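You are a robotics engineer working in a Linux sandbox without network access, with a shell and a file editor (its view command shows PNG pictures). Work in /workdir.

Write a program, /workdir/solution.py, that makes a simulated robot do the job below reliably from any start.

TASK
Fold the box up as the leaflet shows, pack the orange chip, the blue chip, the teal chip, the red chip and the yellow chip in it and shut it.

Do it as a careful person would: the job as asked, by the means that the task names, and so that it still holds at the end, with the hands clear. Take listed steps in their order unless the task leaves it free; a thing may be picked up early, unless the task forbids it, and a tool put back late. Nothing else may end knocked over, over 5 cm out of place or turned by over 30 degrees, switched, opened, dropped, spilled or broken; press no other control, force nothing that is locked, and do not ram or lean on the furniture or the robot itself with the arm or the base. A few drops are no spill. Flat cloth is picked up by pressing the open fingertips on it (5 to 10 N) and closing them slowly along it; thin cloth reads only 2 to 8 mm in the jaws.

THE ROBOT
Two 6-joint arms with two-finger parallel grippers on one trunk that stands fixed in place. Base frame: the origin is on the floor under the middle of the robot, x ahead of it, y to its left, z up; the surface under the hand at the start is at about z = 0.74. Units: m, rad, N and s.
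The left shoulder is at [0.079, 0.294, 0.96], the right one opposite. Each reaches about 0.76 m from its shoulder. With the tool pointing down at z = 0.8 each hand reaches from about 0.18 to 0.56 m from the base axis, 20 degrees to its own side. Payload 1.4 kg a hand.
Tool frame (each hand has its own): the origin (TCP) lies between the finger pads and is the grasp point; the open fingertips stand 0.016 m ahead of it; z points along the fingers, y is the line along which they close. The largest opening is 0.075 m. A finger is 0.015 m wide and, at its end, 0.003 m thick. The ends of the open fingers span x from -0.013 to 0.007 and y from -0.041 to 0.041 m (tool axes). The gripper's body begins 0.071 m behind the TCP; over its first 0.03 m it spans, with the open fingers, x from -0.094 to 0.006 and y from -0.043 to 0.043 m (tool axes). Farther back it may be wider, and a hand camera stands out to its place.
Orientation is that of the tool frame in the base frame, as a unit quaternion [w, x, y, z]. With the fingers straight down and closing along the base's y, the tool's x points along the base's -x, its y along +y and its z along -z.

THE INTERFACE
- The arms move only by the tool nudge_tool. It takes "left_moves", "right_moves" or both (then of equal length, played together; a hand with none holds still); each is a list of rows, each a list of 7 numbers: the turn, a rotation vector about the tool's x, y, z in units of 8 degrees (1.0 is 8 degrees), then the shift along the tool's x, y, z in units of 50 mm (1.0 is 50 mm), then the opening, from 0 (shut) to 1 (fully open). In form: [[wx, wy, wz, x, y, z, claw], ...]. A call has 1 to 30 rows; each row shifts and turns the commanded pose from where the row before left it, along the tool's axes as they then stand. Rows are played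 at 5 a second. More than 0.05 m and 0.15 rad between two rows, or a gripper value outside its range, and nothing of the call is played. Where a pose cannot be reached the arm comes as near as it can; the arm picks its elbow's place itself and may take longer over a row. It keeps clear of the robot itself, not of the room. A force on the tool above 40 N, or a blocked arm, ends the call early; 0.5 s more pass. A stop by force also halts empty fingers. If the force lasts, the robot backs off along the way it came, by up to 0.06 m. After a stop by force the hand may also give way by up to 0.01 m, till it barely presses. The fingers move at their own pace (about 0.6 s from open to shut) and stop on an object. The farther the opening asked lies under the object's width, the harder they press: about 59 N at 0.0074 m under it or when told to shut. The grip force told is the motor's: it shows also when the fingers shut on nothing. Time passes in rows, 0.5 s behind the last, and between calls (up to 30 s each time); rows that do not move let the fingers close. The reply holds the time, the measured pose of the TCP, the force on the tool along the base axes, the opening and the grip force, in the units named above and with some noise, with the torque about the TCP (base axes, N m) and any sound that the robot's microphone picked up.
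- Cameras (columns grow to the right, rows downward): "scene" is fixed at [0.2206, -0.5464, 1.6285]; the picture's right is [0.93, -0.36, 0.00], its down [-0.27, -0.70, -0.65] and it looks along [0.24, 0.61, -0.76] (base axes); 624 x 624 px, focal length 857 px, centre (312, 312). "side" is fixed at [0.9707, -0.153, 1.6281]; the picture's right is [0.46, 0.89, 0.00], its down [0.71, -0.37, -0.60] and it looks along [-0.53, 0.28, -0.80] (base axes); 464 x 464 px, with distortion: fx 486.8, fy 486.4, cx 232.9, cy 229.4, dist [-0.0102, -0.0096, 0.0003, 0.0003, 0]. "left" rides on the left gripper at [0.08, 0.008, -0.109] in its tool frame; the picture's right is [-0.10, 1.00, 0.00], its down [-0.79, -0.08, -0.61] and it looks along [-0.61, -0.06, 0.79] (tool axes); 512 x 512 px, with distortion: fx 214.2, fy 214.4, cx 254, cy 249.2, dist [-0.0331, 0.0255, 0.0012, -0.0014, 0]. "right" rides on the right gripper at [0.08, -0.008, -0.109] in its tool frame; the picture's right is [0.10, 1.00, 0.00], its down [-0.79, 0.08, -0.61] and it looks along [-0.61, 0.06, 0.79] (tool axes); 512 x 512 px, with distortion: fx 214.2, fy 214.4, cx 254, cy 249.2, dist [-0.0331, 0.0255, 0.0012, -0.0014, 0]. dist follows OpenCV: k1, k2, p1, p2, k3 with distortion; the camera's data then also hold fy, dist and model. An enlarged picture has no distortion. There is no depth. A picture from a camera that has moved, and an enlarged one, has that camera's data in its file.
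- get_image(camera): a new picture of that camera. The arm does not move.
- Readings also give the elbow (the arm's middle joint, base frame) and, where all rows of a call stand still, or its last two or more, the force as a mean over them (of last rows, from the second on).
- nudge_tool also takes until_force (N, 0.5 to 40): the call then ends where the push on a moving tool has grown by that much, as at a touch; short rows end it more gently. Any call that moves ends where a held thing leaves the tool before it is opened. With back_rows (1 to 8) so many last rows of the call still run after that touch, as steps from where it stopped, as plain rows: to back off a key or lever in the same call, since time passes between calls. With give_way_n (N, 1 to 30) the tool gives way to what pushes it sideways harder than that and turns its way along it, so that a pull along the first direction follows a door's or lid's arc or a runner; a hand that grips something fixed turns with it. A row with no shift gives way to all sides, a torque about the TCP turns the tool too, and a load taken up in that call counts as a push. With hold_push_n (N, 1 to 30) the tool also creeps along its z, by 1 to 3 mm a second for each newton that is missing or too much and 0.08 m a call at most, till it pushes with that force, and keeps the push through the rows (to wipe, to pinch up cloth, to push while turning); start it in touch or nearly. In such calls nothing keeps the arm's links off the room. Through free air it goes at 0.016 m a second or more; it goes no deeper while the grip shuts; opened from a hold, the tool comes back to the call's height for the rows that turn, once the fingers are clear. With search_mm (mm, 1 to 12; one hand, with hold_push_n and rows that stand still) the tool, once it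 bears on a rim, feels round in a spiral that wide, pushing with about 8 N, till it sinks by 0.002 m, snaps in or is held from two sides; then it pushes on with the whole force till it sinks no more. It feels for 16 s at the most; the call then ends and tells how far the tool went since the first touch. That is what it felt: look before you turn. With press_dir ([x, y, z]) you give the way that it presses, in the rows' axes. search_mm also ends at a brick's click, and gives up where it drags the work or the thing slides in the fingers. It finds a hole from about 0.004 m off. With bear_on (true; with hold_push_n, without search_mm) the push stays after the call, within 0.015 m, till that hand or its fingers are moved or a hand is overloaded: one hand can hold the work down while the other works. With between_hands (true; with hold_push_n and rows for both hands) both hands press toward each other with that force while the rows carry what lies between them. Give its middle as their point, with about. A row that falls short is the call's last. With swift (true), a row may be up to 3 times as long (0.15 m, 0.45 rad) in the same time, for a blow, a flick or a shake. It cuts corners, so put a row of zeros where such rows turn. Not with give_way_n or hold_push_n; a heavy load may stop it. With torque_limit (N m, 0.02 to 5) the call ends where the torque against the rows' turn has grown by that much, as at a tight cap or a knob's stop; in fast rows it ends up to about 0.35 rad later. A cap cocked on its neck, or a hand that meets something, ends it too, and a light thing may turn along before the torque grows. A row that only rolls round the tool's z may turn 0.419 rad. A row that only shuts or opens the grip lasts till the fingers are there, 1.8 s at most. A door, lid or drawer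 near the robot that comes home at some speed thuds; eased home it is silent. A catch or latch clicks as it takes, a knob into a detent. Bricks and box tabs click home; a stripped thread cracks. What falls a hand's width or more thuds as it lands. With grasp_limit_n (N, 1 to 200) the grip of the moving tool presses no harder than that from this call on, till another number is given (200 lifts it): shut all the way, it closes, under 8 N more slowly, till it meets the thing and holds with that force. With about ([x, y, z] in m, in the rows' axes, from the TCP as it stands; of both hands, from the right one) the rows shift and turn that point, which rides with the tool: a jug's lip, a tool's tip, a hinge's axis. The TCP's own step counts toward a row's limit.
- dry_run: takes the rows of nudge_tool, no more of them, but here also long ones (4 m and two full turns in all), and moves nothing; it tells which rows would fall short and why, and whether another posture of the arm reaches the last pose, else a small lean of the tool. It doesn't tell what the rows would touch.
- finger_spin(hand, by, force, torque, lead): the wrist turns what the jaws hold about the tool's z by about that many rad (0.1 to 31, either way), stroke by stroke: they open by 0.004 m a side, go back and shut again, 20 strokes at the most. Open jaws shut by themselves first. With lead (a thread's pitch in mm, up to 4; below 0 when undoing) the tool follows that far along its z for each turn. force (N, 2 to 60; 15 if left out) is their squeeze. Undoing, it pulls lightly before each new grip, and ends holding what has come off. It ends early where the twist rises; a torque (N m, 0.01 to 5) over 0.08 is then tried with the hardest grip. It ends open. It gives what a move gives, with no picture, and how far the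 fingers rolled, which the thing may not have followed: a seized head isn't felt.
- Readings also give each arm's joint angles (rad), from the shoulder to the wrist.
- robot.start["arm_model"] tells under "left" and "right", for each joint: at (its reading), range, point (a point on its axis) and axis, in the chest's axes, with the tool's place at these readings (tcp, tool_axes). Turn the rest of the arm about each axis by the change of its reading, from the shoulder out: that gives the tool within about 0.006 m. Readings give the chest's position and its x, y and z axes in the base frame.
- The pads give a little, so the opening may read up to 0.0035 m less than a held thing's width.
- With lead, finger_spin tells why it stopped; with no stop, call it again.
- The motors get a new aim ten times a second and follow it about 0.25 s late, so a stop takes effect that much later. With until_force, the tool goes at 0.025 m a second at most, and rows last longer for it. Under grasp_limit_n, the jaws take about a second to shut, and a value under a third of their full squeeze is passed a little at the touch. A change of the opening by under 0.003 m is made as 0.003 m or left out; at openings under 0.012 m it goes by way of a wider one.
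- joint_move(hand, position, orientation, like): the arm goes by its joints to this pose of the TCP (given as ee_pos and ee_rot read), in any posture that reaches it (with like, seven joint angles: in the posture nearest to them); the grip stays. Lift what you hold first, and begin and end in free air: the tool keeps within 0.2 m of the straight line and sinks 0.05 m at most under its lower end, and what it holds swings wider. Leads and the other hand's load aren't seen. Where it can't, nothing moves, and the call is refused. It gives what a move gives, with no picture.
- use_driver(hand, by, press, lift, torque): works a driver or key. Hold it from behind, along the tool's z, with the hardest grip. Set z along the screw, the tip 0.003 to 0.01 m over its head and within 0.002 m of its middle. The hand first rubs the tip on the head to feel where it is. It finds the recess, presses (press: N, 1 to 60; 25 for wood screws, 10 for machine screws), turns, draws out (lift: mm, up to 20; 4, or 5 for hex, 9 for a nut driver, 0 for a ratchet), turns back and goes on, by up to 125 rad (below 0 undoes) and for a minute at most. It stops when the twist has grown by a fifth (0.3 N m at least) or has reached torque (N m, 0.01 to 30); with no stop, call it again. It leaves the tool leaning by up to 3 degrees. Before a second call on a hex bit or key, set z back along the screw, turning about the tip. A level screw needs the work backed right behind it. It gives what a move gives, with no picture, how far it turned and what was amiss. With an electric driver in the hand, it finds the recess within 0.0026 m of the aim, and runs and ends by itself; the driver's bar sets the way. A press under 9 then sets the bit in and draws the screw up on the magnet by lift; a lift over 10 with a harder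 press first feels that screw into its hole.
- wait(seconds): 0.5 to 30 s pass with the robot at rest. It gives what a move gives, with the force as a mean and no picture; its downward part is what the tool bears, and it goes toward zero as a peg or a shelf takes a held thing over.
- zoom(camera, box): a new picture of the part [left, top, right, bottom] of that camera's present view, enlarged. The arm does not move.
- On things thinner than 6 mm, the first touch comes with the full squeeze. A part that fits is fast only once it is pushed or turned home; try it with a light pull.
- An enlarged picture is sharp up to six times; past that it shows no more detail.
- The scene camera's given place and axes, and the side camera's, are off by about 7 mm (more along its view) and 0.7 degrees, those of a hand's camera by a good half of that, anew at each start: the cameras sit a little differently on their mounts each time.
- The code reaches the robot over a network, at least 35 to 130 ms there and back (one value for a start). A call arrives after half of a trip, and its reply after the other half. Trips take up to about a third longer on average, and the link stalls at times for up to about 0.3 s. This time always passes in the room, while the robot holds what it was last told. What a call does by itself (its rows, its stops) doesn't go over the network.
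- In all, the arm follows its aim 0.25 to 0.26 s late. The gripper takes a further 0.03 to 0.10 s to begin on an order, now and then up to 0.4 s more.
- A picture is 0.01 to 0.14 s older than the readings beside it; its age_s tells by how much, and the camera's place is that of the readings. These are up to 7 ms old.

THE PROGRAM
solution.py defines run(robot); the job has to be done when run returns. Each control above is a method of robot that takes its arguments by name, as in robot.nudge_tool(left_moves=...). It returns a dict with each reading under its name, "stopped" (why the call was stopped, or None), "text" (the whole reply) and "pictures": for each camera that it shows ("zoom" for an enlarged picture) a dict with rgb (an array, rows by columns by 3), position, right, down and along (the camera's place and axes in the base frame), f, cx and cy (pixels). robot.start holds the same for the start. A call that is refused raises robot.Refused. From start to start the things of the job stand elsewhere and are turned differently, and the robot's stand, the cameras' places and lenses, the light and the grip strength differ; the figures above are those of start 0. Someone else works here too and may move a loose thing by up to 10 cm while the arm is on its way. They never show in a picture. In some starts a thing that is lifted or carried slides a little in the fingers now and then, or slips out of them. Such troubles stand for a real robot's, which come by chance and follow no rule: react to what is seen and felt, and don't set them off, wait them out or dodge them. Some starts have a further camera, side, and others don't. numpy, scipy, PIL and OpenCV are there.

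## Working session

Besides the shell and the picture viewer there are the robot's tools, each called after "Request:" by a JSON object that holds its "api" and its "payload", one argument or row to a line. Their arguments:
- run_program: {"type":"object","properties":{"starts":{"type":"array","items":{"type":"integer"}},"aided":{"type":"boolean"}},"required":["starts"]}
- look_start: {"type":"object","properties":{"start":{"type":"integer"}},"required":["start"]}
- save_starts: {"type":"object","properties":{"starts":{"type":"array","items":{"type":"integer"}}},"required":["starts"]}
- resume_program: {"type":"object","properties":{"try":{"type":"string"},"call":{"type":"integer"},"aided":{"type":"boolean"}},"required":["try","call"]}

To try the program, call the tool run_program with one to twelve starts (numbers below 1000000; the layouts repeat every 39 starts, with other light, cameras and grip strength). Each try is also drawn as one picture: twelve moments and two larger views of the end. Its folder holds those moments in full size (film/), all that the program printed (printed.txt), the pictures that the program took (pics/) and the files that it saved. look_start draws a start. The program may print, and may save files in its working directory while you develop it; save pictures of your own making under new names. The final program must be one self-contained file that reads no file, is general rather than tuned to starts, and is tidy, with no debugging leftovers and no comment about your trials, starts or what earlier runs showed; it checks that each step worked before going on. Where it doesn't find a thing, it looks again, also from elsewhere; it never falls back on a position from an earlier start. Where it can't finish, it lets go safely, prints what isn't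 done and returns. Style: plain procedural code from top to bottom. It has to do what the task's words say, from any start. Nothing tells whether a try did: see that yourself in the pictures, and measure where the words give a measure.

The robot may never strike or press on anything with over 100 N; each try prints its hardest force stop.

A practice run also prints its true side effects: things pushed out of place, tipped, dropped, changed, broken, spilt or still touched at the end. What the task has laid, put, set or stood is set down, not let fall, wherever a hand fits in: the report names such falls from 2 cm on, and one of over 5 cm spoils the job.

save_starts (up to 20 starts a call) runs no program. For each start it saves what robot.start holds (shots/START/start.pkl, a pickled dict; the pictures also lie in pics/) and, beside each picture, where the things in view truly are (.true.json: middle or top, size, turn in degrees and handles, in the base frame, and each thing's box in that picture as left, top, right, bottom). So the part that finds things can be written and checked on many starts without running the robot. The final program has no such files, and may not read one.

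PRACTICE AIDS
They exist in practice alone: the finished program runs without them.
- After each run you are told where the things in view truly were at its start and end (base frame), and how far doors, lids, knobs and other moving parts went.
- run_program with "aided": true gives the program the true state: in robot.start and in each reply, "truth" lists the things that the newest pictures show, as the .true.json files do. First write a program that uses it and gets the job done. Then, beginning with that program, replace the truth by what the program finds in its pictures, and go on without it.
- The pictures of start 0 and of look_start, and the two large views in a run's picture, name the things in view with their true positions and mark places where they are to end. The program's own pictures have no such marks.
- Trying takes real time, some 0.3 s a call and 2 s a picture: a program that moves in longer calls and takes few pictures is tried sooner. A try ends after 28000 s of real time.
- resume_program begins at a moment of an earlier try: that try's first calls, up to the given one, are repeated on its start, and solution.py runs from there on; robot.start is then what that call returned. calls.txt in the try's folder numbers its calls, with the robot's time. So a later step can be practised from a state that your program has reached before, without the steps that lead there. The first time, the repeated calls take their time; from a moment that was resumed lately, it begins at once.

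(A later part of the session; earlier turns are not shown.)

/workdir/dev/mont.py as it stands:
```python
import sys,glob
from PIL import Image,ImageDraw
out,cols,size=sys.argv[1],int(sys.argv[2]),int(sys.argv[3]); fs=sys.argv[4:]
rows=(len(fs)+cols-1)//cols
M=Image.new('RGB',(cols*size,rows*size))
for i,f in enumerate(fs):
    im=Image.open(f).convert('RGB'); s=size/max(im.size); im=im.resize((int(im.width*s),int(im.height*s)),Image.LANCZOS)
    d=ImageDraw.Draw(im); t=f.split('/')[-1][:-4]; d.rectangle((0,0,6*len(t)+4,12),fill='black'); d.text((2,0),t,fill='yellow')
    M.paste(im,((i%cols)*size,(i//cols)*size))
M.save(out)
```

View /tmp/m.png

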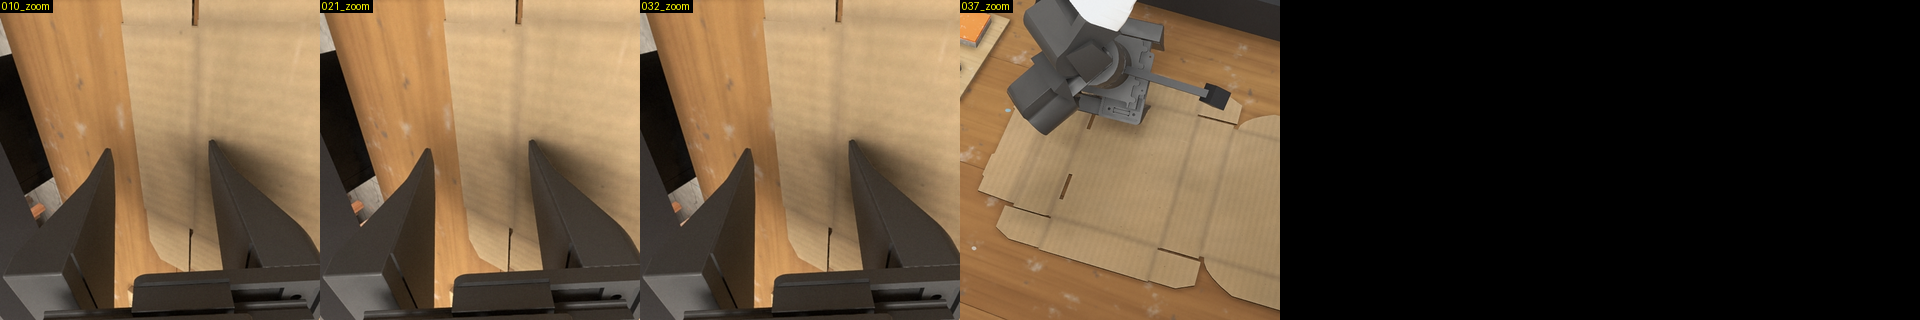

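```bash
cd /workdir; ls; ls dev; cat dev/base.py
```

```text
__pycache__
dev
pics
runs
shots
solution.py
start0
b.sh
base.py
cal12.pkl
cal37.pkl
dbg.py
e1.py
e2.py
mkcal.py
mont.py
mv.py
mv0.py
see.py
v.sh
import math
import numpy as np
import cv2
from scipy.spatial.transform import Rotation

TABLE = 0.74
CARD = 0.003
UP = np.array([0.0, 0.0, 1.0])


def unit(v):
    v = np.asarray(v, float)
    return v / np.linalg.norm(v)


def turn(vec):
    return cv2.Rodrigues(np.asarray(vec, float))[0]


def turn_of(R):
    return Rotation.from_matrix(R).as_rotvec()


def frame(R=np.eye(3), p=(0, 0, 0)):
    T = np.eye(4)
    T[:3, :3], T[:3, 3] = R, p
    return T


def inverse(T):
    return frame(T[:3, :3].T, -T[:3, :3].T @ T[:3, 3])


def apply(T, pts):
    return np.asarray(pts, float) @ T[:3, :3].T + T[:3, 3]


def hinge(point, axis, angle):
    R = turn(np.asarray(axis, float) * angle)
    return frame(R, point - R @ point)


def flat_pose(x, y, yaw, z=TABLE + CARD / 2):
    return frame(turn(UP * yaw), (x, y, z))


def read_pose(reply, hand):
    w, x, y, z = reply[hand + "_ee_rot"]
    return frame(Rotation.from_quat([x, y, z, w]).as_matrix(), reply[hand + "_ee_pos"])


def make_panels():
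    """name: (parent, point on the crease, crease axis, outline); the flat blank in m, x right, y to the lid."""
    def whole(half):
        return half + [(-x, y) for x, y in half[::-1]]
    panels = {
        "base": (None, (0, 0), (1, 0), whole([(96.5, -69), (96.5, 69)])),
        "front": ("base", (0, -69), (-1, 0), whole([(97.9, -114.2), (97.9, -76), (96.5, -69)])),
        "top": ("front", (0, -114.2), (-1, 0), whole([(93.3, -120.9), (93.6, -114.2)])),
        "inner": ("top", (0, -120.9), (-1, 0), whole([(35.2, -162.5), (37, -165.5), (68.8, -165.5), (70.6, -162.5),
                                                      (90.9, -162.5), (93.3, -120.9)])),
        "back": ("base", (0, 69), (1, 0), whole([(96.5, 69), (96.5, 114)])),
        "lid": ("back", (0, 114), (1, 0), whole([(92.5, 114), (92.5, 242.2)])),
        "flap": ("lid", (0, 242.2), (1, 0), whole([(87.3, 242.2), (75.8, 278.8)])),
    }
    for tag, s in (("R", 1), ("L", -1)):
        def own(pts):
            return [(s * x, y) for x, y in pts][::s]
        panels["side" + tag] = ("base", (s * 96.5, 0), (0, -s), own([(96.5, -65.8), (141.5, -65.8), (141.5, 65.8), (96.5, 65.8)]))
        panels["fear" + tag] = ("side" + tag, (0, -65.6), (-1, 0),
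                                own([(99.8, -123.4), (129.4, -123.4), (139.4, -103.8), (139.4, -65.6), (99.8, -65.6)]))
        panels["bear" + tag] = ("side" + tag, (0, 65.6), (1, 0),
                                own([(99.8, 65.6), (139.6, 65.6), (139.6, 98.1), (129.6, 117.9), (99.8, 117.9)]))
        panels["wing" + tag] = ("lid", (s * 92.3, 0), (0, -s),
                                own([(92.3, 120.2), (99, 121.7), (106.5, 127), (114.1, 135), (129.3, 162.1), (129.3, 221.1), (92.3, 235.5)]))
    return {n: (par, np.r_[pt, 0] / 1000, np.r_[ax, 0.0], np.array(poly) / 1000) for n, (par, pt, ax, poly) in panels.items()}


PANELS = make_panels()
CREASES = [n for n in PANELS if n != "base"]
SLOTS = [np.array([(s * 34.7, -64.2), (s * 71.6, -64.2), (s * 71.6, -59.8), (s * 34.7, -59.8)][::-s]) / 1000 for s in (1, -1)]


def panel_frames(pose, angles):
    """For each panel, the map from flat-blank coordinates to the base frame."""
    out = {}
    for name, (parent, point, axis, _) in PANELS.items():
        out[name] = pose if parent is None else out[parent] @ hinge(point, axis, angles.get(name, 0.0))
    return out


def camera_pose(pic):
    R = np.array([pic["right"], pic["down"], pic["along"]], float).T
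    u, _, vt = np.linalg.svd(R)
    return frame(u @ vt, pic["position"])


def project(pic, pts):
    """Pixel (column, row) of points given in the camera's own axes."""
    z = np.maximum(pts[..., 2], 1e-3)
    x, y = pts[..., 0] / z, pts[..., 1] / z
    if "dist" in pic:
        k1, k2, p1, p2, k3 = pic["dist"]
        x, y = np.clip(x, -2, 2), np.clip(y, -2, 2)
        r2 = x * x + y * y
        g = 1 + r2 * (k1 + r2 * (k2 + r2 * k3))
        x, y = x * g + 2 * p1 * x * y + p2 * (r2 + 2 * x * x), y * g + p1 * (r2 + 2 * y * y) + 2 * p2 * x * y
    return np.stack([pic["cx"] - 0.5 + pic["f"] * x, pic["cy"] - 0.5 + pic.get("fy", pic["f"]) * y], -1)


def arm_pose(model, q):
    """Tool pose in the chest's axes for seven joint readings, and each joint's present point and axis."""
    T, joints = np.eye(4), []
    for at, point, axis, angle in zip(model["at"], model["point"], model["axis"], q):
        point, axis = np.array(point), np.array(axis)
        if axis.any():
            axis = unit(axis)
            joints.append((apply(T, point), T[:3, :3] @ axis))
            T = T @ hinge(point, axis, angle - at)
    u, _, vt = np.linalg.svd(np.array(model["tool_axes"]).T)
    return T @ frame(u @ vt, model["tcp"]), joints


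def tool_axes(heading, pitch=0.0, lean=0.0):
    """Fingers down with the camera looking toward heading; pitch swings the tips that way, lean to its left."""
    down = np.array([[-1.0, 0, 0], [0, 1, 0], [0, 0, -1]])
    return turn(UP * heading) @ turn([lean, 0, 0]) @ turn([0, -pitch, 0]) @ down
```

```bash
cd /workdir; cat dev/mv.py; cat dev/e2.py; cat dev/b.sh dev/v.sh
```

```text
import pickle, os
D = math.radians
S = {}
IDX = [0, 1, 3, 4, 5, 6]
CHEST = frame(p=(0, 0, 0.96))
SAG = np.radians([0, 0.04, 0.1, 0.6, 0.4, 0])
def log(*a):
    with open("log.txt", "a") as f: print(*a, file=f)

def setup(robot):
    n = os.getcwd().split("start")[-1]
    cal = pickle.load(open(f"/workdir/dev/cal{n}.pkl", "rb"))
    st = robot.start
    S.update(robot=robot, last=st, model=cal["model"], off=cal["off"], mount=cal["mount"], fixed=cal["fixed"], aim={h: read_pose(st, h) for h in ("left", "right")},
             claw={h: float(np.clip(st[h+"_finger_gap"]/0.075 if st[h+"_grip_force"]<5 else 0,0,1)) for h in ("left", "right")}, log=[])
    S["q"] = {h: np.array(st[h + "_joint angles"]) for h in S["aim"]}

def sag(model, q):
    T, J = arm_pose(model, q)
    masses = [(1.47, (J[1][0] + J[2][0]) / 2, 2), (0.98, (J[2][0] + J[3][0]) / 2, 3), (0.47, J[4][0], 4), (0.4, J[5][0], 5), (0.7, apply(T, [-.04, 0, -.1]), 6)]
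    g = np.zeros(6)
    for j, (p0, a) in enumerate(J):
        m = sum(w * (p - p0) for w, p, k in masses if j < k)
        g[j] = -9.81 * (a[0] * m[1] - a[1] * m[0])
    return SAG * g

def ik(hand, T, q):
    m, q = S["model"][hand], np.array(q, float); lo, hi = np.array(m["range"]).T
    for i in range(40):
        A, J = arm_pose(m, q); A = CHEST @ A
        e = np.r_[T[:3, 3] - A[:3, 3], 0.2 * turn_of(T[:3, :3] @ A[:3, :3].T)]
        if np.linalg.norm(e) < 1e-5: break
        Jm = np.array([np.r_[np.cross(a, A[:3, 3] - CHEST[:3, 3] - p), 0.2 * a] for p, a in J]).T
        d = np.linalg.solve(Jm.T @ Jm + 1e-5 * np.eye(6), Jm.T @ e)
        q[IDX] += d * min(1, 0.4 / (abs(d).max() + 1e-9)); q = np.clip(q, lo - .1, hi + .1)
    return q, np.linalg.norm(e)

def true_pose(hand, r=None):
    r = r or S["last"]; q = np.array(r[hand + "_joint angles"]); m = S["model"][hand]; q2 = q.copy(); q2[IDX] += S["off"][hand] + sag(m, q)
    return CHEST @ arm_pose(m, q2)[0] @ inverse(CHEST @ arm_pose(m, q)[0]) @ read_pose(r, hand)

def to_aim(hand, T):
    q, e = ik(hand, T, S["q"][hand]); m = S["model"][hand]; S["q"][hand] = q.copy()
    q[IDX] -= S["off"][hand] + sag(m, q); lo, hi = np.array(m["range"]).T
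    if e > .001 or (q < lo).any() or (q > hi).any(): log("  !! out of reach", hand, T[:3, 3].round(3), q.round(2), round(e, 4))
    return CHEST @ arm_pose(m, q)[0]

def rows_to(a, b, c0, c1, step, swing):
    w = turn_of(a[:3, :3].T @ b[:3, :3])
    n = max(1, math.ceil(np.linalg.norm(b[:3, 3] - a[:3, 3]) / step), math.ceil(np.linalg.norm(w) / swing))
    return [(frame(a[:3, :3] @ turn(w * k / n), a[:3, 3] + (b[:3, 3] - a[:3, 3]) * k / n), c0 + (c1 - c0) * k / n) for k in range(1, n + 1)]

def move(hand, poses, gap=None, step=0.03, swing=0.12, **kw):
    if isinstance(poses, np.ndarray): poses = [poses]
    claws = [g / .075 for g in gap] if isinstance(gap, (list, tuple, np.ndarray)) else [S["claw"][hand] if gap is None else gap / .075] * len(poses)
    path, a, c = [], S["aim"][hand], claws[0]
    for b, c1 in zip(poses, claws):
        b = to_aim(hand, b); b[:3, 3] += S.setdefault("bias", {}).get(hand, 0)
        path += rows_to(a, b, c, c1, step, swing); a, c = b, c1
    S.setdefault("goal", {})[hand] = poses[-1]
    for i in range(0, len(path), 30):
        rows, a = [], S["aim"][hand]
        for b, c in path[i:i + 30]:
            d = inverse(a) @ b
            rows.append([*map(float, turn_of(d[:3, :3]) / math.radians(8)), *map(float, d[:3, 3] / 0.05), float(np.clip(c,0,1))]); a = b
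        r = S["last"] = S["robot"].nudge_tool(**{hand + "_moves": rows}, **kw)
        S["aim"][hand], S["claw"][hand] = a, float(np.clip(c,0,1))
        if r["stopped"]:
            S["aim"][hand] = read_pose(r, hand); S["bias"][hand] = 0; break
    return r

def settle(hand, T, gap=None):
    """Go to T in free air and fold what is left of the error into the aim."""
    move(hand, [T] * 4, gap)
    A = true_pose(hand); E = T @ inverse(A)
    S["aim"][hand] = inverse(E) @ S["aim"][hand]
    return move(hand, [T] * 2, gap)

def snap(cam, tag=""):
    r = S["robot"].get_image(camera=cam)
    S["log"].append(dict(tag=tag, cam=cam, pic=r["pictures"][cam], state={k: v for k, v in S["last"].items() if k != "pictures"}, truth=r.get("truth")))
    return r["pictures"][cam]

def zoom_on(cam, P, half):
    p = S["fixed"][cam]
    c = apply(inverse(camera_pose(p)), P); u, v = project(p, c); h = max(p["f"] * half / c[2], 20); n = p["rgb"].shape[0]
    u, v = np.clip([u, v], h, n - h)
    return S["robot"].zoom(camera=cam, box=[int(u - h), int(v - h), int(u + h), int(v + h)])

def zoom_hand(hand, box=(130, 110, 380, 360)):
    return S["robot"].zoom(camera=hand, box=list(box))

def dump():
    pickle.dump(dict(log=S["log"], start=S["robot"].start), open("log.pkl", "wb"))

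def true_box(r):
    b = [t for t in r["truth"] if t["name"] == "box"][0]
    return flat_pose(*b["centre"][:2], math.radians(b["yaw"]))

def tell(tag, hand="left", r=None):
    T = true_pose(hand); r0 = S["last"]; r = r or r0
    parts = " ".join(f'{t["name"][4:].replace("left ","L").replace("right ","R").replace(" ","")}={t["now"]:.0f}' for t in r.get("truth", []) if "now" in t and abs(t["now"]) > .5)
    b = [f'box {t["centre"]} {t["yaw"]:.0f} tilt {t["tilt"]}' for t in r.get("truth", []) if t["name"] == "box"]
    G = S.get("goal", {}).get(hand, T)
    log(tag, f'{r0["time"]}s', "err", np.round((T[:3, 3] - G[:3, 3]) * 1000, 1), np.degrees(turn_of(T[:3,:3]@G[:3,:3].T)).round(0), "F", np.round(r0.get(hand + "_mean force", r0[hand + "_contact_force"]),0), "gap", round(r0[hand + "_finger_gap"]*1000,1), r0[hand+"_grip_force"], r0["stopped"] or "", parts, *b, *[l for l in r0["text"].split("\n") if "sound" in l or "hear" in l])
TIP = 0.016
def jaws(B, heading, a, b):
    a, b = apply(B, a), apply(B, b); y = unit(b - a); R0 = B[:3, :3] @ tool_axes(heading)
    y = y * np.sign(y @ R0[:, 1]); x = unit(R0[:, 0] - y * (y @ R0[:, 0])); R = np.c_[x, y, np.cross(x, y)]
    return frame(R, (a + b) / 2 - R[:, 2] * TIP), np.linalg.norm(b - a)
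def lifted(T, dz): return frame(T[:3, :3], T[:3, 3] + [0, 0, dz])
def back(T, d): return T @ frame(p=(0, 0, -d))
def angle(name):
    for t in S["last"]["truth"]:
        if t["name"] == "box " + name: return t["now"]

def side(robot, s, h="left"):
    hd = D(-90); name = "left side" if s < 0 else "right side"
    def at(ri, zi, ro, zo): return jaws(B, hd, (s * (.0965 + ri), 0, zi), (s * (.0965 + ro), 0, zo))
    for k in range(3):
        B = true_box(S["last"]); th0 = D(angle(name) or 0)
        T, g = at(-.016, .0015 + .012, .050, -.0015 + .012)
        move(h, lifted(T, .03), g); settle(h, T, g)
        dz = -.008
        T, g = at(-.016, .0015 + dz, .050, -.0015 + dz); move(h, [T] * 3, g); tell(f"down")
        T, g = at(-.010, .0015 + dz, .044, -.0015 + dz); move(h, [T] * 3, g); tell(f"closed")
        Ts = [at(-.010, .0015 + dz, -.010 + .054 * math.cos(D(th)), -.0015 + dz + .054 * math.sin(D(th)))[0] for th in np.linspace(0, 38, 9)]
        move(h, Ts + Ts[-1:], g); tell("rolled"); zoom_hand(h); T = Ts[-1]
        move(h, [lifted(T, .010)], g + .01); move(h, lifted(T, .04), .07); tell("up")
        if angle(name) > 18: break
    else: return
    B = true_box(S["last"])
    def fork(th, r=.008):
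        return jaws(B, hd, *[(s * (.0965 + r * math.cos(D(th)) - e * math.sin(D(th))), 0, r * math.sin(D(th)) + e * math.cos(D(th))) for e in (.001, -.001)])[0]
    move(h, lifted(fork(55, .025), .04), .05); settle(h, fork(55, .025), .05); tell("straddle"); zoom_hand(h)
    move(h, [fork(55, .025), fork(55, .02), fork(55, .015), fork(55, .012), fork(55, .01)], [.04, .03, .02, .01, .0035]); tell("closed"); zoom_hand(h)
    for th in ((90, 115) if s < 0 else (112,)):
        a0 = 55 if th in (90, 112) else 90
        move(h, [fork(a, .01) for a in np.linspace(a0, th, 7)] + [fork(th, .01)] * 2, .0035); tell(f"fork {th}"); zoom_hand(h)
        move(h, [fork(th - 25, .015)] * 3, .04); tell("released")
        if th == 90:
            S["last"] = robot.wait(seconds=10); tell("10 s")
            move(h, [fork(80, .01)] * 3, .0035)
    move(h, back(fork(th - 25), .07)); tell("out")

def run(robot):
    setup(robot)
    move("right", frame(tool_axes(0), (0.3, -0.3, 0.95)))
    side(robot, -1)
    S["last"] = robot.wait(seconds=20); tell("20 s"); zoom_on("scene", true_box(S["last"])[:3, 3], .2)
#!/bin/bash
cd /workdir/dev; for f in "$@"; do cat $f.py; echo; echo; done > ../solution.py; python3 -m py_compile ../solution.py
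#!/bin/bash
# v.sh [cols size] : log + montage of newest run
d=$(ls -d /workdir/runs/* | tail -1); echo $d; cat $d/log.txt 2>/dev/null | cut -c1-230; tail -5 $d/printed.txt
python3 /workdir/dev/mont.py /tmp/m.png ${1:-4} ${2:-400} $(ls $d/pics/*.png | grep -v '/000_')
```

View /workdir/start0/pics/000_scene.png

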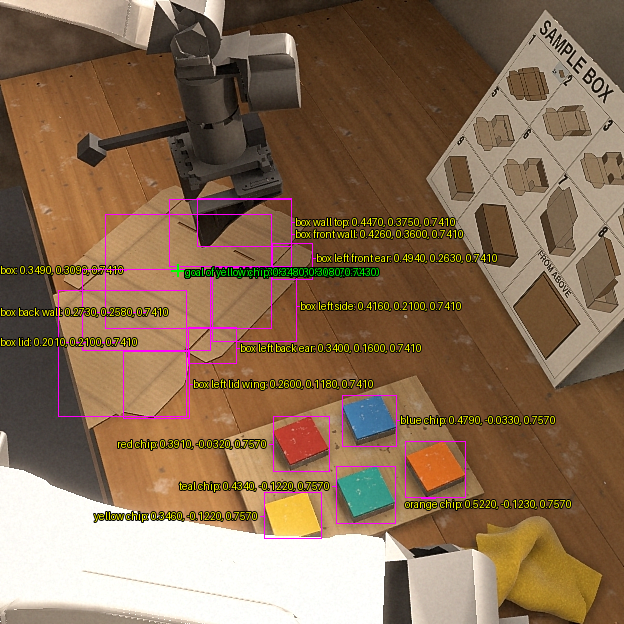

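```bash
cd /workdir; cat dev/see.py; cat dev/mkcal.py; cat dev/dbg.py; cat dev/mv0.py dev/e1.py; ls runs; ls pics; ls runs/007*; ls runs/007*/pics
```

```text
def outline_samples(spacing=0.004):
    """Points along the cut edges and creases of every panel: (panel, x, y, outward x, outward y, is a crease)."""
    names, out = list(PANELS), []
    for k, (name, (parent, point, axis, poly)) in enumerate(PANELS.items()):
        lines = [(point, axis)] if parent else []
        kids = [(p, a, q) for par, p, a, q in PANELS.values() if par == name]
        for ring in [poly] + (SLOTS if name == "base" else []):
            for a, b in zip(ring, np.roll(ring, -1, 0)):
                length = np.linalg.norm(b - a)
                along = (b - a) / length
                n = int(length / spacing + 0.3)
                for t in (np.arange(n) + 0.5) / max(n, 1):
                    p = a + (b - a) * t
                    fold = -1
                    for j, other in enumerate(names):
                        par, pt, ax, q = PANELS[other]
                        if par and (other == name or par == name) and abs(along @ ax[:2]) > 0.99:
                            d = p - pt[:2]
                            if abs(d[0] * ax[1] - d[1] * ax[0]) < 0.0005 and abs(cv2.pointPolygonTest(np.float32(q * 1000), tuple(p * 1000), True)) < 0.6:
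                                fold = j
                    out.append((k, *p, along[1], -along[0], fold))
    return np.array(out)


SAMPLES = outline_samples()
NAMES = list(PANELS)
CHAIN = np.zeros((len(NAMES), len(NAMES)), bool)
for _k, _name in enumerate(NAMES):
    if PANELS[_name][0]:
        CHAIN[_k] = CHAIN[NAMES.index(PANELS[_name][0])]
        CHAIN[_k, _k] = True


def colour_planes(pic):
    """Log brightness and two log colour ratios of a picture."""
    if "planes" not in pic:
        g = np.log(cv2.GaussianBlur(pic["rgb"].astype(np.float32), (0, 0), 0.7) + 8)
        pic["planes"] = np.dstack([g.mean(2), g[..., 2] - g[..., 0], g[..., 1] - g[..., 0]])
    return pic["planes"]


def inside(poly, pts):
    x, y = pts[:, :1], pts[:, 1:2]
    (x0, y0), (x1, y1) = poly.T, np.roll(poly, -1, 0).T
    cross = ((y0 > y) != (y1 > y)) & (x < (x1 - x0) * (y - y0) / (y1 - y0 + 1e-12) + x0)
    return cross.sum(1) % 2 == 1


def sample_grid(img, uv):
    return cv2.remap(img, uv[..., 0].astype(np.float32), uv[..., 1].astype(np.float32), cv2.INTER_LINEAR, borderMode=cv2.BORDER_REPLICATE)


def fit_flat(pic, cam, box, ranges=(28, 20, 14, 9, 6, 4, 3, 2), prior=(0.1, 0.02)):
    """Camera pose that lays the flat blank's outline on the picture."""
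    s = SAMPLES[SAMPLES[:, 5] < 0]
    pts = apply(box, np.c_[s[:, 1:3], np.full(len(s), CARD / 2)])
    out = np.c_[s[:, 3:5], np.zeros(len(s))] @ box[:3, :3].T
    probe = s[:, 1:3] + 0.008 * s[:, 3:5]
    free = ~np.any([inside(p[3], probe) for p in PANELS.values()], 0)
    planes, size, cam0 = colour_planes(pic), pic["rgb"].shape[0], cam
    for reach in ranges:
        c = apply(inverse(cam), pts)
        uv = project(pic, c)
        side = np.cross(UP, out) @ cam[:3, :3]
        t = project(pic, c + 0.001 * side) - uv
        n = np.c_[t[:, 1], -t[:, 0]] / (np.linalg.norm(t, axis=1, keepdims=True) + 1e-9)
        n *= np.sign(np.sum(n * (project(pic, c + 0.001 * out @ cam[:3, :3]) - uv), 1))[:, None]
        ok = (c[:, 2] > 0.03) & (uv.min(1) > 4) & (uv.max(1) < size - 5) & (free | (reach <= 3))
        if ok.sum() < 20:
            return cam, 0, 0
        c, uv, n = c[ok], uv[ok], n[ok]
        w = 3 if reach > 6 else 1
        steps = np.arange(-reach - w, reach + w + 0.1, 0.5)
        prof = sample_grid(planes, uv[:, None] + steps[None, :, None] * n[:, None])
        k = 2 * w
        cum = np.cumsum(prof, 1)
        inner = (cum[:, k:-k] - prof[:, k:-k] - np.concatenate([np.zeros_like(cum[:, :1]), cum[:, :-2 * k - 1]], 1)) / k
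        outer = (cum[:, 2 * k:] - cum[:, k:-k]) / k
        d = inner - outer
        level = np.percentile(planes[::4, ::4, 0], 70)
        score = np.clip(d[..., 1], 0, .35) + (0.5 * np.clip(d[..., 0], 0, .6) if reach <= 6 else 0)
        score = score + 0.02 * (d[..., 1] + d[..., 0])
        score *= inner[..., 0] > level - 0.6
        if reach > 6:
            score *= outer[..., 0] > level - 0.8
        score *= np.exp(-0.5 * (steps[k:-k] / (1.5 * reach)) ** 2)
        best = score.argmax(1)
        off, top = steps[k:-k][best], score.max(1)
        good = top > 0.08
        J = np.stack([np.sum(n * (project(pic, c + 1e-5 * v) - uv), 1) / 1e-5 for v in np.eye(3)], 1)
        J = np.c_[np.cross(J, c), -J]
        x = np.zeros(6)
        e0 = inverse(cam0) @ cam
        e0 = np.r_[turn_of(e0[:3, :3]), e0[:3, 3]]
        P = np.diag(1 / np.repeat(prior, 3) ** 2)
        for scale in (1, 0.6, 0.4, 0.3, 0.25):
            sig = max(scale * reach, 0.6)
            wt = good / (1 + ((off - J @ x) / sig) ** 2) ** 2 / (2 * sig) ** 2
            x = np.linalg.solve(J.T @ (J * wt[:, None]) + P, J.T @ (wt * off) - P @ e0)
        cam = cam @ frame(turn(x[:3]), x[3:])
    hit = good & (abs(off - J @ x) < 1.0)
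    return cam, hit.sum(), ok.sum()
import sys
for f in 'base mv see dbg'.split(): exec(open(f'/workdir/dev/{f}.py').read())
from scipy.optimize import least_squares
run=sys.argv[1]; L=pickle.load(open(f'/workdir/runs/{run}/log.pkl','rb')); st=L['start']; B=true_box(st); S['model']=st['arm_model']
cal=dict(model=st['arm_model'],off={},mount={},fixed={c:st['pictures'][c] for c in('scene','side')})
for hand in ('left','right'):
    m=st['arm_model'][hand]; M0=inverse(read_pose(st,hand))@camera_pose(st['pictures'][hand]); R=[]
    for e in L['log']:
        if e['cam']!=hand: continue
        c0=camera_pose(e['pic']); c,h,n=fit_flat(e['pic'],c0,B)
        if h>150: q=ik(hand,c0@inverse(M0),e['state'][hand+'_joint angles'])[0]; R.append((q,sag(m,q),c))
    def f(x):
        out=[]
        for q,g,c in R:
            q2=q.copy(); q2[IDX]+=x[:6]+g; T=CHEST@arm_pose(m,q2)[0]
            Tt=B@frame(turn(UP*x[14]),[x[12],x[13],0])@inverse(B)@c@inverse(frame(turn(x[6:9]),x[9:12])@M0)
            out.append(np.r_[np.degrees(turn_of(Tt[:3,:3]@T[:3,:3].T))*3,(Tt[:3,3]-T[:3,3])*1000])
        return np.r_[np.ravel(out),x[:6]/.05,x[6:9]/.01,x[9:12]/.004,x[12:14]/.0005,x[14]/.005]
    s=least_squares(f,np.zeros(15),loss='cauchy'); o=s.fun[:len(R)*6].reshape(-1,6)
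    print(hand,'mad deg',np.median(abs(o[:,:3]),0)/3,'mm',np.median(abs(o[:,3:]),0),'off',np.degrees(s.x[:6]),'mnt',np.degrees(s.x[6:9]),s.x[9:12]*1000,s.x[12:]*1000)
    cal['off'][hand]=s.x[:6]; cal['mount'][hand]=frame(turn(s.x[6:9]),s.x[9:12])@M0
pickle.dump(cal,open(f'/workdir/dev/cal{run.split("start")[-1]}.pkl','wb'))
def draw(pic, cam, box, angles={}, colour=(0,255,0), im=None, z=CARD/2):
    im = pic["rgb"].copy() if im is None else im
    F = panel_frames(box, angles)
    for k, n in enumerate(NAMES):
        s = SAMPLES[SAMPLES[:,0]==k]
        c = apply(inverse(cam) @ F[n], np.c_[s[:,1:3], np.full(len(s), z)])
        for u, v in project(pic, c[c[:,2]>.02]):
            if 0<=u<im.shape[1]-1 and 0<=v<im.shape[0]-1: cv2.circle(im,(int(u*4),int(v*4)),3,colour,-1,cv2.LINE_AA,2)
    return im
def grid(ims, cols, out, size=None):
    size = size or ims[0].shape[0]; rows=(len(ims)+cols-1)//cols; M=np.zeros((rows*size,cols*size,3),np.uint8)
    for i,im in enumerate(ims): M[i//cols*size:(i//cols+1)*size,i%cols*size:(i%cols+1)*size]=cv2.resize(im,(size,size),interpolation=cv2.INTER_AREA)
    cv2.imwrite(out,M[...,::-1])
np.set_printoptions(precision=2,suppress=True,linewidth=200)
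import pickle
S = {}
def setup(robot):
    S.update(robot=robot, last=robot.start, aim={h: read_pose(robot.start, h) for h in ("left", "right")},
             claw={h: (robot.start[h+"_finger_gap"]/0.075 if robot.start[h+"_grip_force"]<5 else 0) for h in ("left", "right")}, log=[])
    for h in S["claw"]: S["claw"][h]=float(np.clip(S["claw"][h],0,1))

def rows_to(a, b, c0, c1, step, swing):
    w = turn_of(a[:3, :3].T @ b[:3, :3])
    n = max(1, math.ceil(np.linalg.norm(b[:3, 3] - a[:3, 3]) / step), math.ceil(np.linalg.norm(w) / swing))
    return [(frame(a[:3, :3] @ turn(w * k / n), a[:3, 3] + (b[:3, 3] - a[:3, 3]) * k / n), c0 + (c1 - c0) * k / n) for k in range(1, n + 1)]

def move(hand, poses, claw=None, step=0.03, swing=0.12, **kw):
    if isinstance(poses, np.ndarray): poses = [poses]
    claws = claw if isinstance(claw, (list, tuple, np.ndarray)) else [S["claw"][hand] if claw is None else claw] * len(poses)
    path, a, c = [], S["aim"][hand], claws[0]
    for b, c1 in zip(poses, claws):
        path += rows_to(a, b, c, c1, step, swing); a, c = b, c1
    for i in range(0, len(path), 30):
        rows, a = [], S["aim"][hand]
        for b, c in path[i:i + 30]:
            d = inverse(a) @ b
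            rows.append([*map(float, turn_of(d[:3, :3]) / math.radians(8)), *map(float, d[:3, 3] / 0.05), float(np.clip(c,0,1))]); a = b
        r = S["last"] = S["robot"].nudge_tool(**{hand + "_moves": rows}, **kw)
        S["aim"][hand], S["claw"][hand] = a, float(np.clip(c,0,1))
        if r["stopped"]:
            S["aim"][hand] = read_pose(r, hand); break
    return r

def snap(cam, tag=""):
    r = S["robot"].get_image(camera=cam)
    S["log"].append(dict(tag=tag, cam=cam, pic=r["pictures"][cam], state={k: v for k, v in S["last"].items() if k != "pictures"}, truth=r.get("truth")))
    return r["pictures"][cam]

def zoom_on(cam, P, half):
    p = S.setdefault("fixed", {}).get(cam) or S["robot"].start["pictures"].get(cam) or S["robot"].get_image(camera=cam)["pictures"][cam]
    S["fixed"][cam] = p
    c = apply(inverse(camera_pose(p)), P); u, v = project(p, c); h = max(p["f"] * half / c[2], 20); n = p["rgb"].shape[0]
    u, v = np.clip([u, v], h, n - h)
    return S["robot"].zoom(camera=cam, box=[int(u - h), int(v - h), int(u + h), int(v + h)])

def dump():
    pickle.dump(dict(log=S["log"], start=S["robot"].start), open("log.pkl", "wb"))

def true_box(r):
    b = [t for t in r["truth"] if t["name"] == "box"][0]
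    return flat_pose(*b["centre"][:2], math.radians(b["yaw"]))

def tell(tag, hand="left"):
    r = S["last"]; T = read_pose(r, hand)
    parts = {t["name"][4:].replace("left ","L").replace("right ","R"): t["now"] for t in r.get("truth", []) if "now" in t and abs(t["now"]) > .5}
    b = [(t["centre"], t["yaw"], t["tilt"]) for t in r.get("truth", []) if t["name"] == "box"]
    print(tag, "t", r["time"], "err", np.round((T[:3, 3] - S["aim"][hand][:3, 3]) * 1000, 1), "z", r[hand+"_ee_pos"][2], "F", r.get(hand + "_mean force", r[hand + "_contact_force"]), "gap", r[hand + "_finger_gap"], r[hand+"_grip_force"], r["stopped"] or "", parts, *b, r.get("sound", ""))
def run(robot):
    setup(robot); B = true_box(robot.start); rng = np.random.default_rng(1); D = math.radians
    move("right", frame(tool_axes(0), (0.3, -0.3, 0.95)))
    for hand in ("left", "right"):
        sh = np.array([0.06, 0.3 if hand == "left" else -0.3])
        for i in range(22):
            for k in range(50):
                p = apply(B, [rng.uniform(-.1, .1), rng.uniform(-.13, .2), rng.uniform(.04, .14)])
                az = math.atan2(*(p[:2] - sh)[::-1])
                T = frame(tool_axes(az + D(rng.uniform(-90, 90)), D(rng.uniform(-30, 35)), D(rng.uniform(-30, 30))), p)
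                d = inverse(S["aim"][hand]) @ T
                if np.linalg.norm(p[:2] - sh) > .52: continue
                r = robot.dry_run(**{hand + "_moves": [[*map(float, turn_of(d[:3, :3]) / D(8)), *map(float, d[:3, 3] / .05), 1]]})
                if "short" not in r["text"]: break
            move(hand, [T, T, T], 1); tell(i, hand); snap(hand)
        move(hand, frame(tool_axes(0), (0.3, sh[1], 0.95)))
    dump()
003_start28
004_start14
005_start21
006_start12
006_start37
007_start12
008_start12
009_start12
010_start12
011_start12
calls.txt
film
film.png
log.txt
pics
printed.txt
solution.py
000_left.json
000_left.png
000_right.json
000_right.png
000_scene.json
000_scene.png
000_side.json
000_side.png
006_zoom.json
006_zoom.png
015_zoom.json
015_zoom.png
016_zoom.json
016_zoom.png
021_zoom.json
021_zoom.png
025_zoom.json
025_zoom.png
026_zoom.json
026_zoom.png
029_zoom.json
029_zoom.png
030_zoom.json
030_zoom.png
034_zoom.json
034_zoom.png
035_zoom.json
035_zoom.png
```

```bash
cd /workdir; tail -42 runs/007_start12/solution.py; cut -c1-200 runs/007_start12/log.txt; cut -c1-100 runs/007_start12/calls.txt | tail -12
```

```text
def dump():
    pickle.dump(dict(log=S["log"], start=S["robot"].start), open("log.pkl", "wb"))

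def true_box(r):
    b = [t for t in r["truth"] if t["name"] == "box"][0]
    return flat_pose(*b["centre"][:2], math.radians(b["yaw"]))

def tell(tag, hand="left", r=None):
    T = true_pose(hand); r0 = S["last"]; r = r or r0
    parts = " ".join(f'{t["name"][4:].replace("left ","L").replace("right ","R").replace(" ","")}={t["now"]:.0f}' for t in r.get("truth", []) if "now" in t and abs(t["now"]) > .5)
    b = [f'box {t["centre"]} {t["yaw"]:.0f} tilt {t["tilt"]}' for t in r.get("truth", []) if t["name"] == "box"]
    G = S.get("goal", {}).get(hand, T)
    log(tag, f'{r0["time"]}s', "err", np.round((T[:3, 3] - G[:3, 3]) * 1000, 1), np.degrees(turn_of(T[:3,:3]@G[:3,:3].T)).round(0), "F", np.round(r0.get(hand + "_mean force", r0[hand + "_contact_force"]),0), "gap", round(r0[hand + "_finger_gap"]*1000,1), r0[hand+"_grip_force"], r0["stopped"] or "", parts, *b, *[l for l in r0["text"].split("\n") if "sound" in l or "hear" in l])


TIP = 0.016
def jaws(B, heading, a, b):
    """Tool pose and gap that put the two fingertips' inner faces at a and b (box frame)."""
    a, b = apply(B, a), apply(B, b); y = unit(b - a); R0 = B[:3, :3] @ tool_axes(heading)
    y = y * np.sign(y @ R0[:, 1]); x = unit(R0[:, 0] - y * (y @ R0[:, 0])); R = np.c_[x, y, np.cross(x, y)]
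    return frame(R, (a + b) / 2 - R[:, 2] * TIP), np.linalg.norm(b - a)

def run(robot):
    setup(robot); B = true_box(robot.start); h = "left"
    move("right", frame(tool_axes(0), (0.3, -0.3, 0.95)))
    hd = D(-90)
    def at(ri, zi, ro, zo): return jaws(B, hd, (-.0965 - ri, 0, zi), (-.0965 - ro, 0, zo))
    T, g = at(-.02, .0015 + .012, .053, -.0015 + .012)
    move(h, frame(T[:3, :3], T[:3, 3] + [0, 0, .08]), g); settle(h, T, g); tell("above"); zoom_hand(h)
    for dz in (.006, .002, 0, -.002, -.004, -.008, -.012):
        T, g = at(-.02, .0015 + dz, .053, -.0015 + dz); move(h, [T] * 3, g); tell(f"dz {dz}")
    zoom_hand(h); zoom_on("scene", T[:3, 3], .07)
    dz = -.012
    for ro in (.047, .043, .040):
        T, g = at(-.02, .0015 + dz, ro, -.0015 + dz); move(h, [T] * 3, g); tell(f"ro {ro}")
    zoom_hand(h)
    for th in (5, 10, 20, 30, 45, 60):
        T, g = at(-.02, .0015 + dz, .038 * math.cos(D(th)), -.0015 + dz + .045 * math.sin(D(th))); move(h, [T] * 2, g, step=.003, swing=.04); tell(f"th {th}")
        if th in (10, 30, 60): zoom_hand(h); zoom_on("scene", T[:3, 3], .07)
    move(h, [T] * 3, .075); tell("open"); move(h, frame(T[:3, :3], T[:3, 3] + [0, 0, .08])); tell("up")


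above 7.2s err [-0.4  0.5 -0.3] [0. 0. 0.] F [-1.  2.  2.] gap 75.0 0.1   box [0.392, 0.09, 0.741] 3 tilt 0
dz 0.006 8.6s err [ 0.2 -0.1  0.2] [0. 0. 0.] F [-0.  0.  1.] gap 75.0 0.0   box [0.392, 0.09, 0.741] 3 tilt 0
dz 0.002 9.8s err [-0.  -0.5  0. ] [0. 0. 0.] F [-0.  0.  2.] gap 75.0 0.0   box [0.392, 0.09, 0.741] 3 tilt 0
dz 0 11.1s err [-0.6  0.9  0.2] [0. 0. 0.] F [-0.  0.  2.] gap 75.0 0.1   box [0.392, 0.09, 0.741] 3 tilt 0
dz -0.002 12.3s err [-0.3  1.3  1.7] [0. 0. 0.] F [-2.  2.  8.] gap 75.0 0.0   box [0.392, 0.09, 0.741] 3 tilt 0
dz -0.004 13.5s err [-0.4  1.5  3.5] [1. 0. 0.] F [-3.  0. 14.] gap 75.0 0.0   box [0.392, 0.09, 0.741] 3 tilt 0
dz -0.008 14.8s err [-0.2  1.9  6.8] [1. 0. 0.] F [-1. -1. 24.] gap 75.0 0.1   box [0.392, 0.09, 0.741] 3 tilt 0
dz -0.012 16.1s err [-2.1  4.3  8.4] [1. 1. 0.] F [-2. -2. 30.] gap 75.0 0.0   box [0.392, 0.09, 0.741] 3 tilt 0
ro 0.047 17.6s err [-4.3  4.   8.3] [2. 1. 0.] F [-5. -4. 30.] gap 68.3 6.3   box [0.389, 0.09, 0.741] 3 tilt 0
ro 0.043 18.9s err [-4.5  3.7  8.4] [2. 1. 0.] F [-7. -4. 30.] gap 63.8 3.2   box [0.387, 0.09, 0.741] 3 tilt 0
ro 0.04 20.1s err [-5.2  3.5  8.9] [2. 1. 0.] F [-6. -3. 30.] gap 60.9 6.1   box [0.387, 0.09, 0.741] 3 tilt 0
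th 5 21.5s err [-5.1  3.   9.1] [2. 1. 0.] F [-8. -5. 29.] gap 59.2 7.4  Lside=5 box [0.387, 0.09, 0.741] 3 tilt 0
th 10 22.7s err [-4.6  2.7 10. ] [2. 0. 0.] F [-8. -5. 28.] gap 59.0 6.8  Lside=10 box [0.387, 0.09, 0.741] 3 tilt 0
th 20 24.7s err [-4.2  2.4 10.4] [2. 1. 0.] F [-3. -4. 25.] gap 58.4 3.1  Lside=20 box [0.387, 0.09, 0.741] 3 tilt 0
th 30 26.3s err [-4.   2.1 10.7] [1. 1. 0.] F [-1. -2. 21.] gap 56.9 8.2  Lside=31 box [0.387, 0.09, 0.741] 3 tilt 0
th 45 28.6s err [-4.4  1.5 11.3] [2. 1. 1.] F [ 1. -1. 15.] gap 54.8 0.1  Lside=11 box [0.387, 0.09, 0.741] 3 tilt 0
th 60 30.7s err [-4.7  0.8 12.6] [2. 1. 1.] F [ 0. -0. 11.] gap 54.8 0.1  Lside=11 box [0.387, 0.09, 0.741] 3 tilt 0
open 32.4s err [-10.1   0.4  19.4] [2. 4. 2.] F [ 1. -2. 14.] gap 74.1 0.1  Lside=11 box [0.386, 0.09, 0.741] 3 tilt 0
  !! out of reach left [0.307 0.086 0.841] [ 0.62  1.02  0.    1.1   1.68  1.18 -1.01] 0.0053
up 33.5s err [ -3.5   0.6 -55.7] [ 1. -0.  1.] F [ 4. -3. -2.] gap 75.0 0.1  Lside=11 box [0.387, 0.091, 0.741] 3 tilt 0
21 22.9 s zoom
22 23.0 s zoom
23 24.7 s nudge_tool
24 26.3 s nudge_tool
25 26.5 s zoom
26 26.6 s zoom
27 28.6 s nudge_tool
28 30.7 s nudge_tool
29 30.8 s zoom
30 31.0 s zoom
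31 32.4 s nudge_tool
32 33.5 s nudge_tool
```

```bash
cd /workdir; python3 dev/mont.py /tmp/m.png 4 400 $(ls runs/007_start12/pics/*zoom.png)
```

```text
(no output)
```

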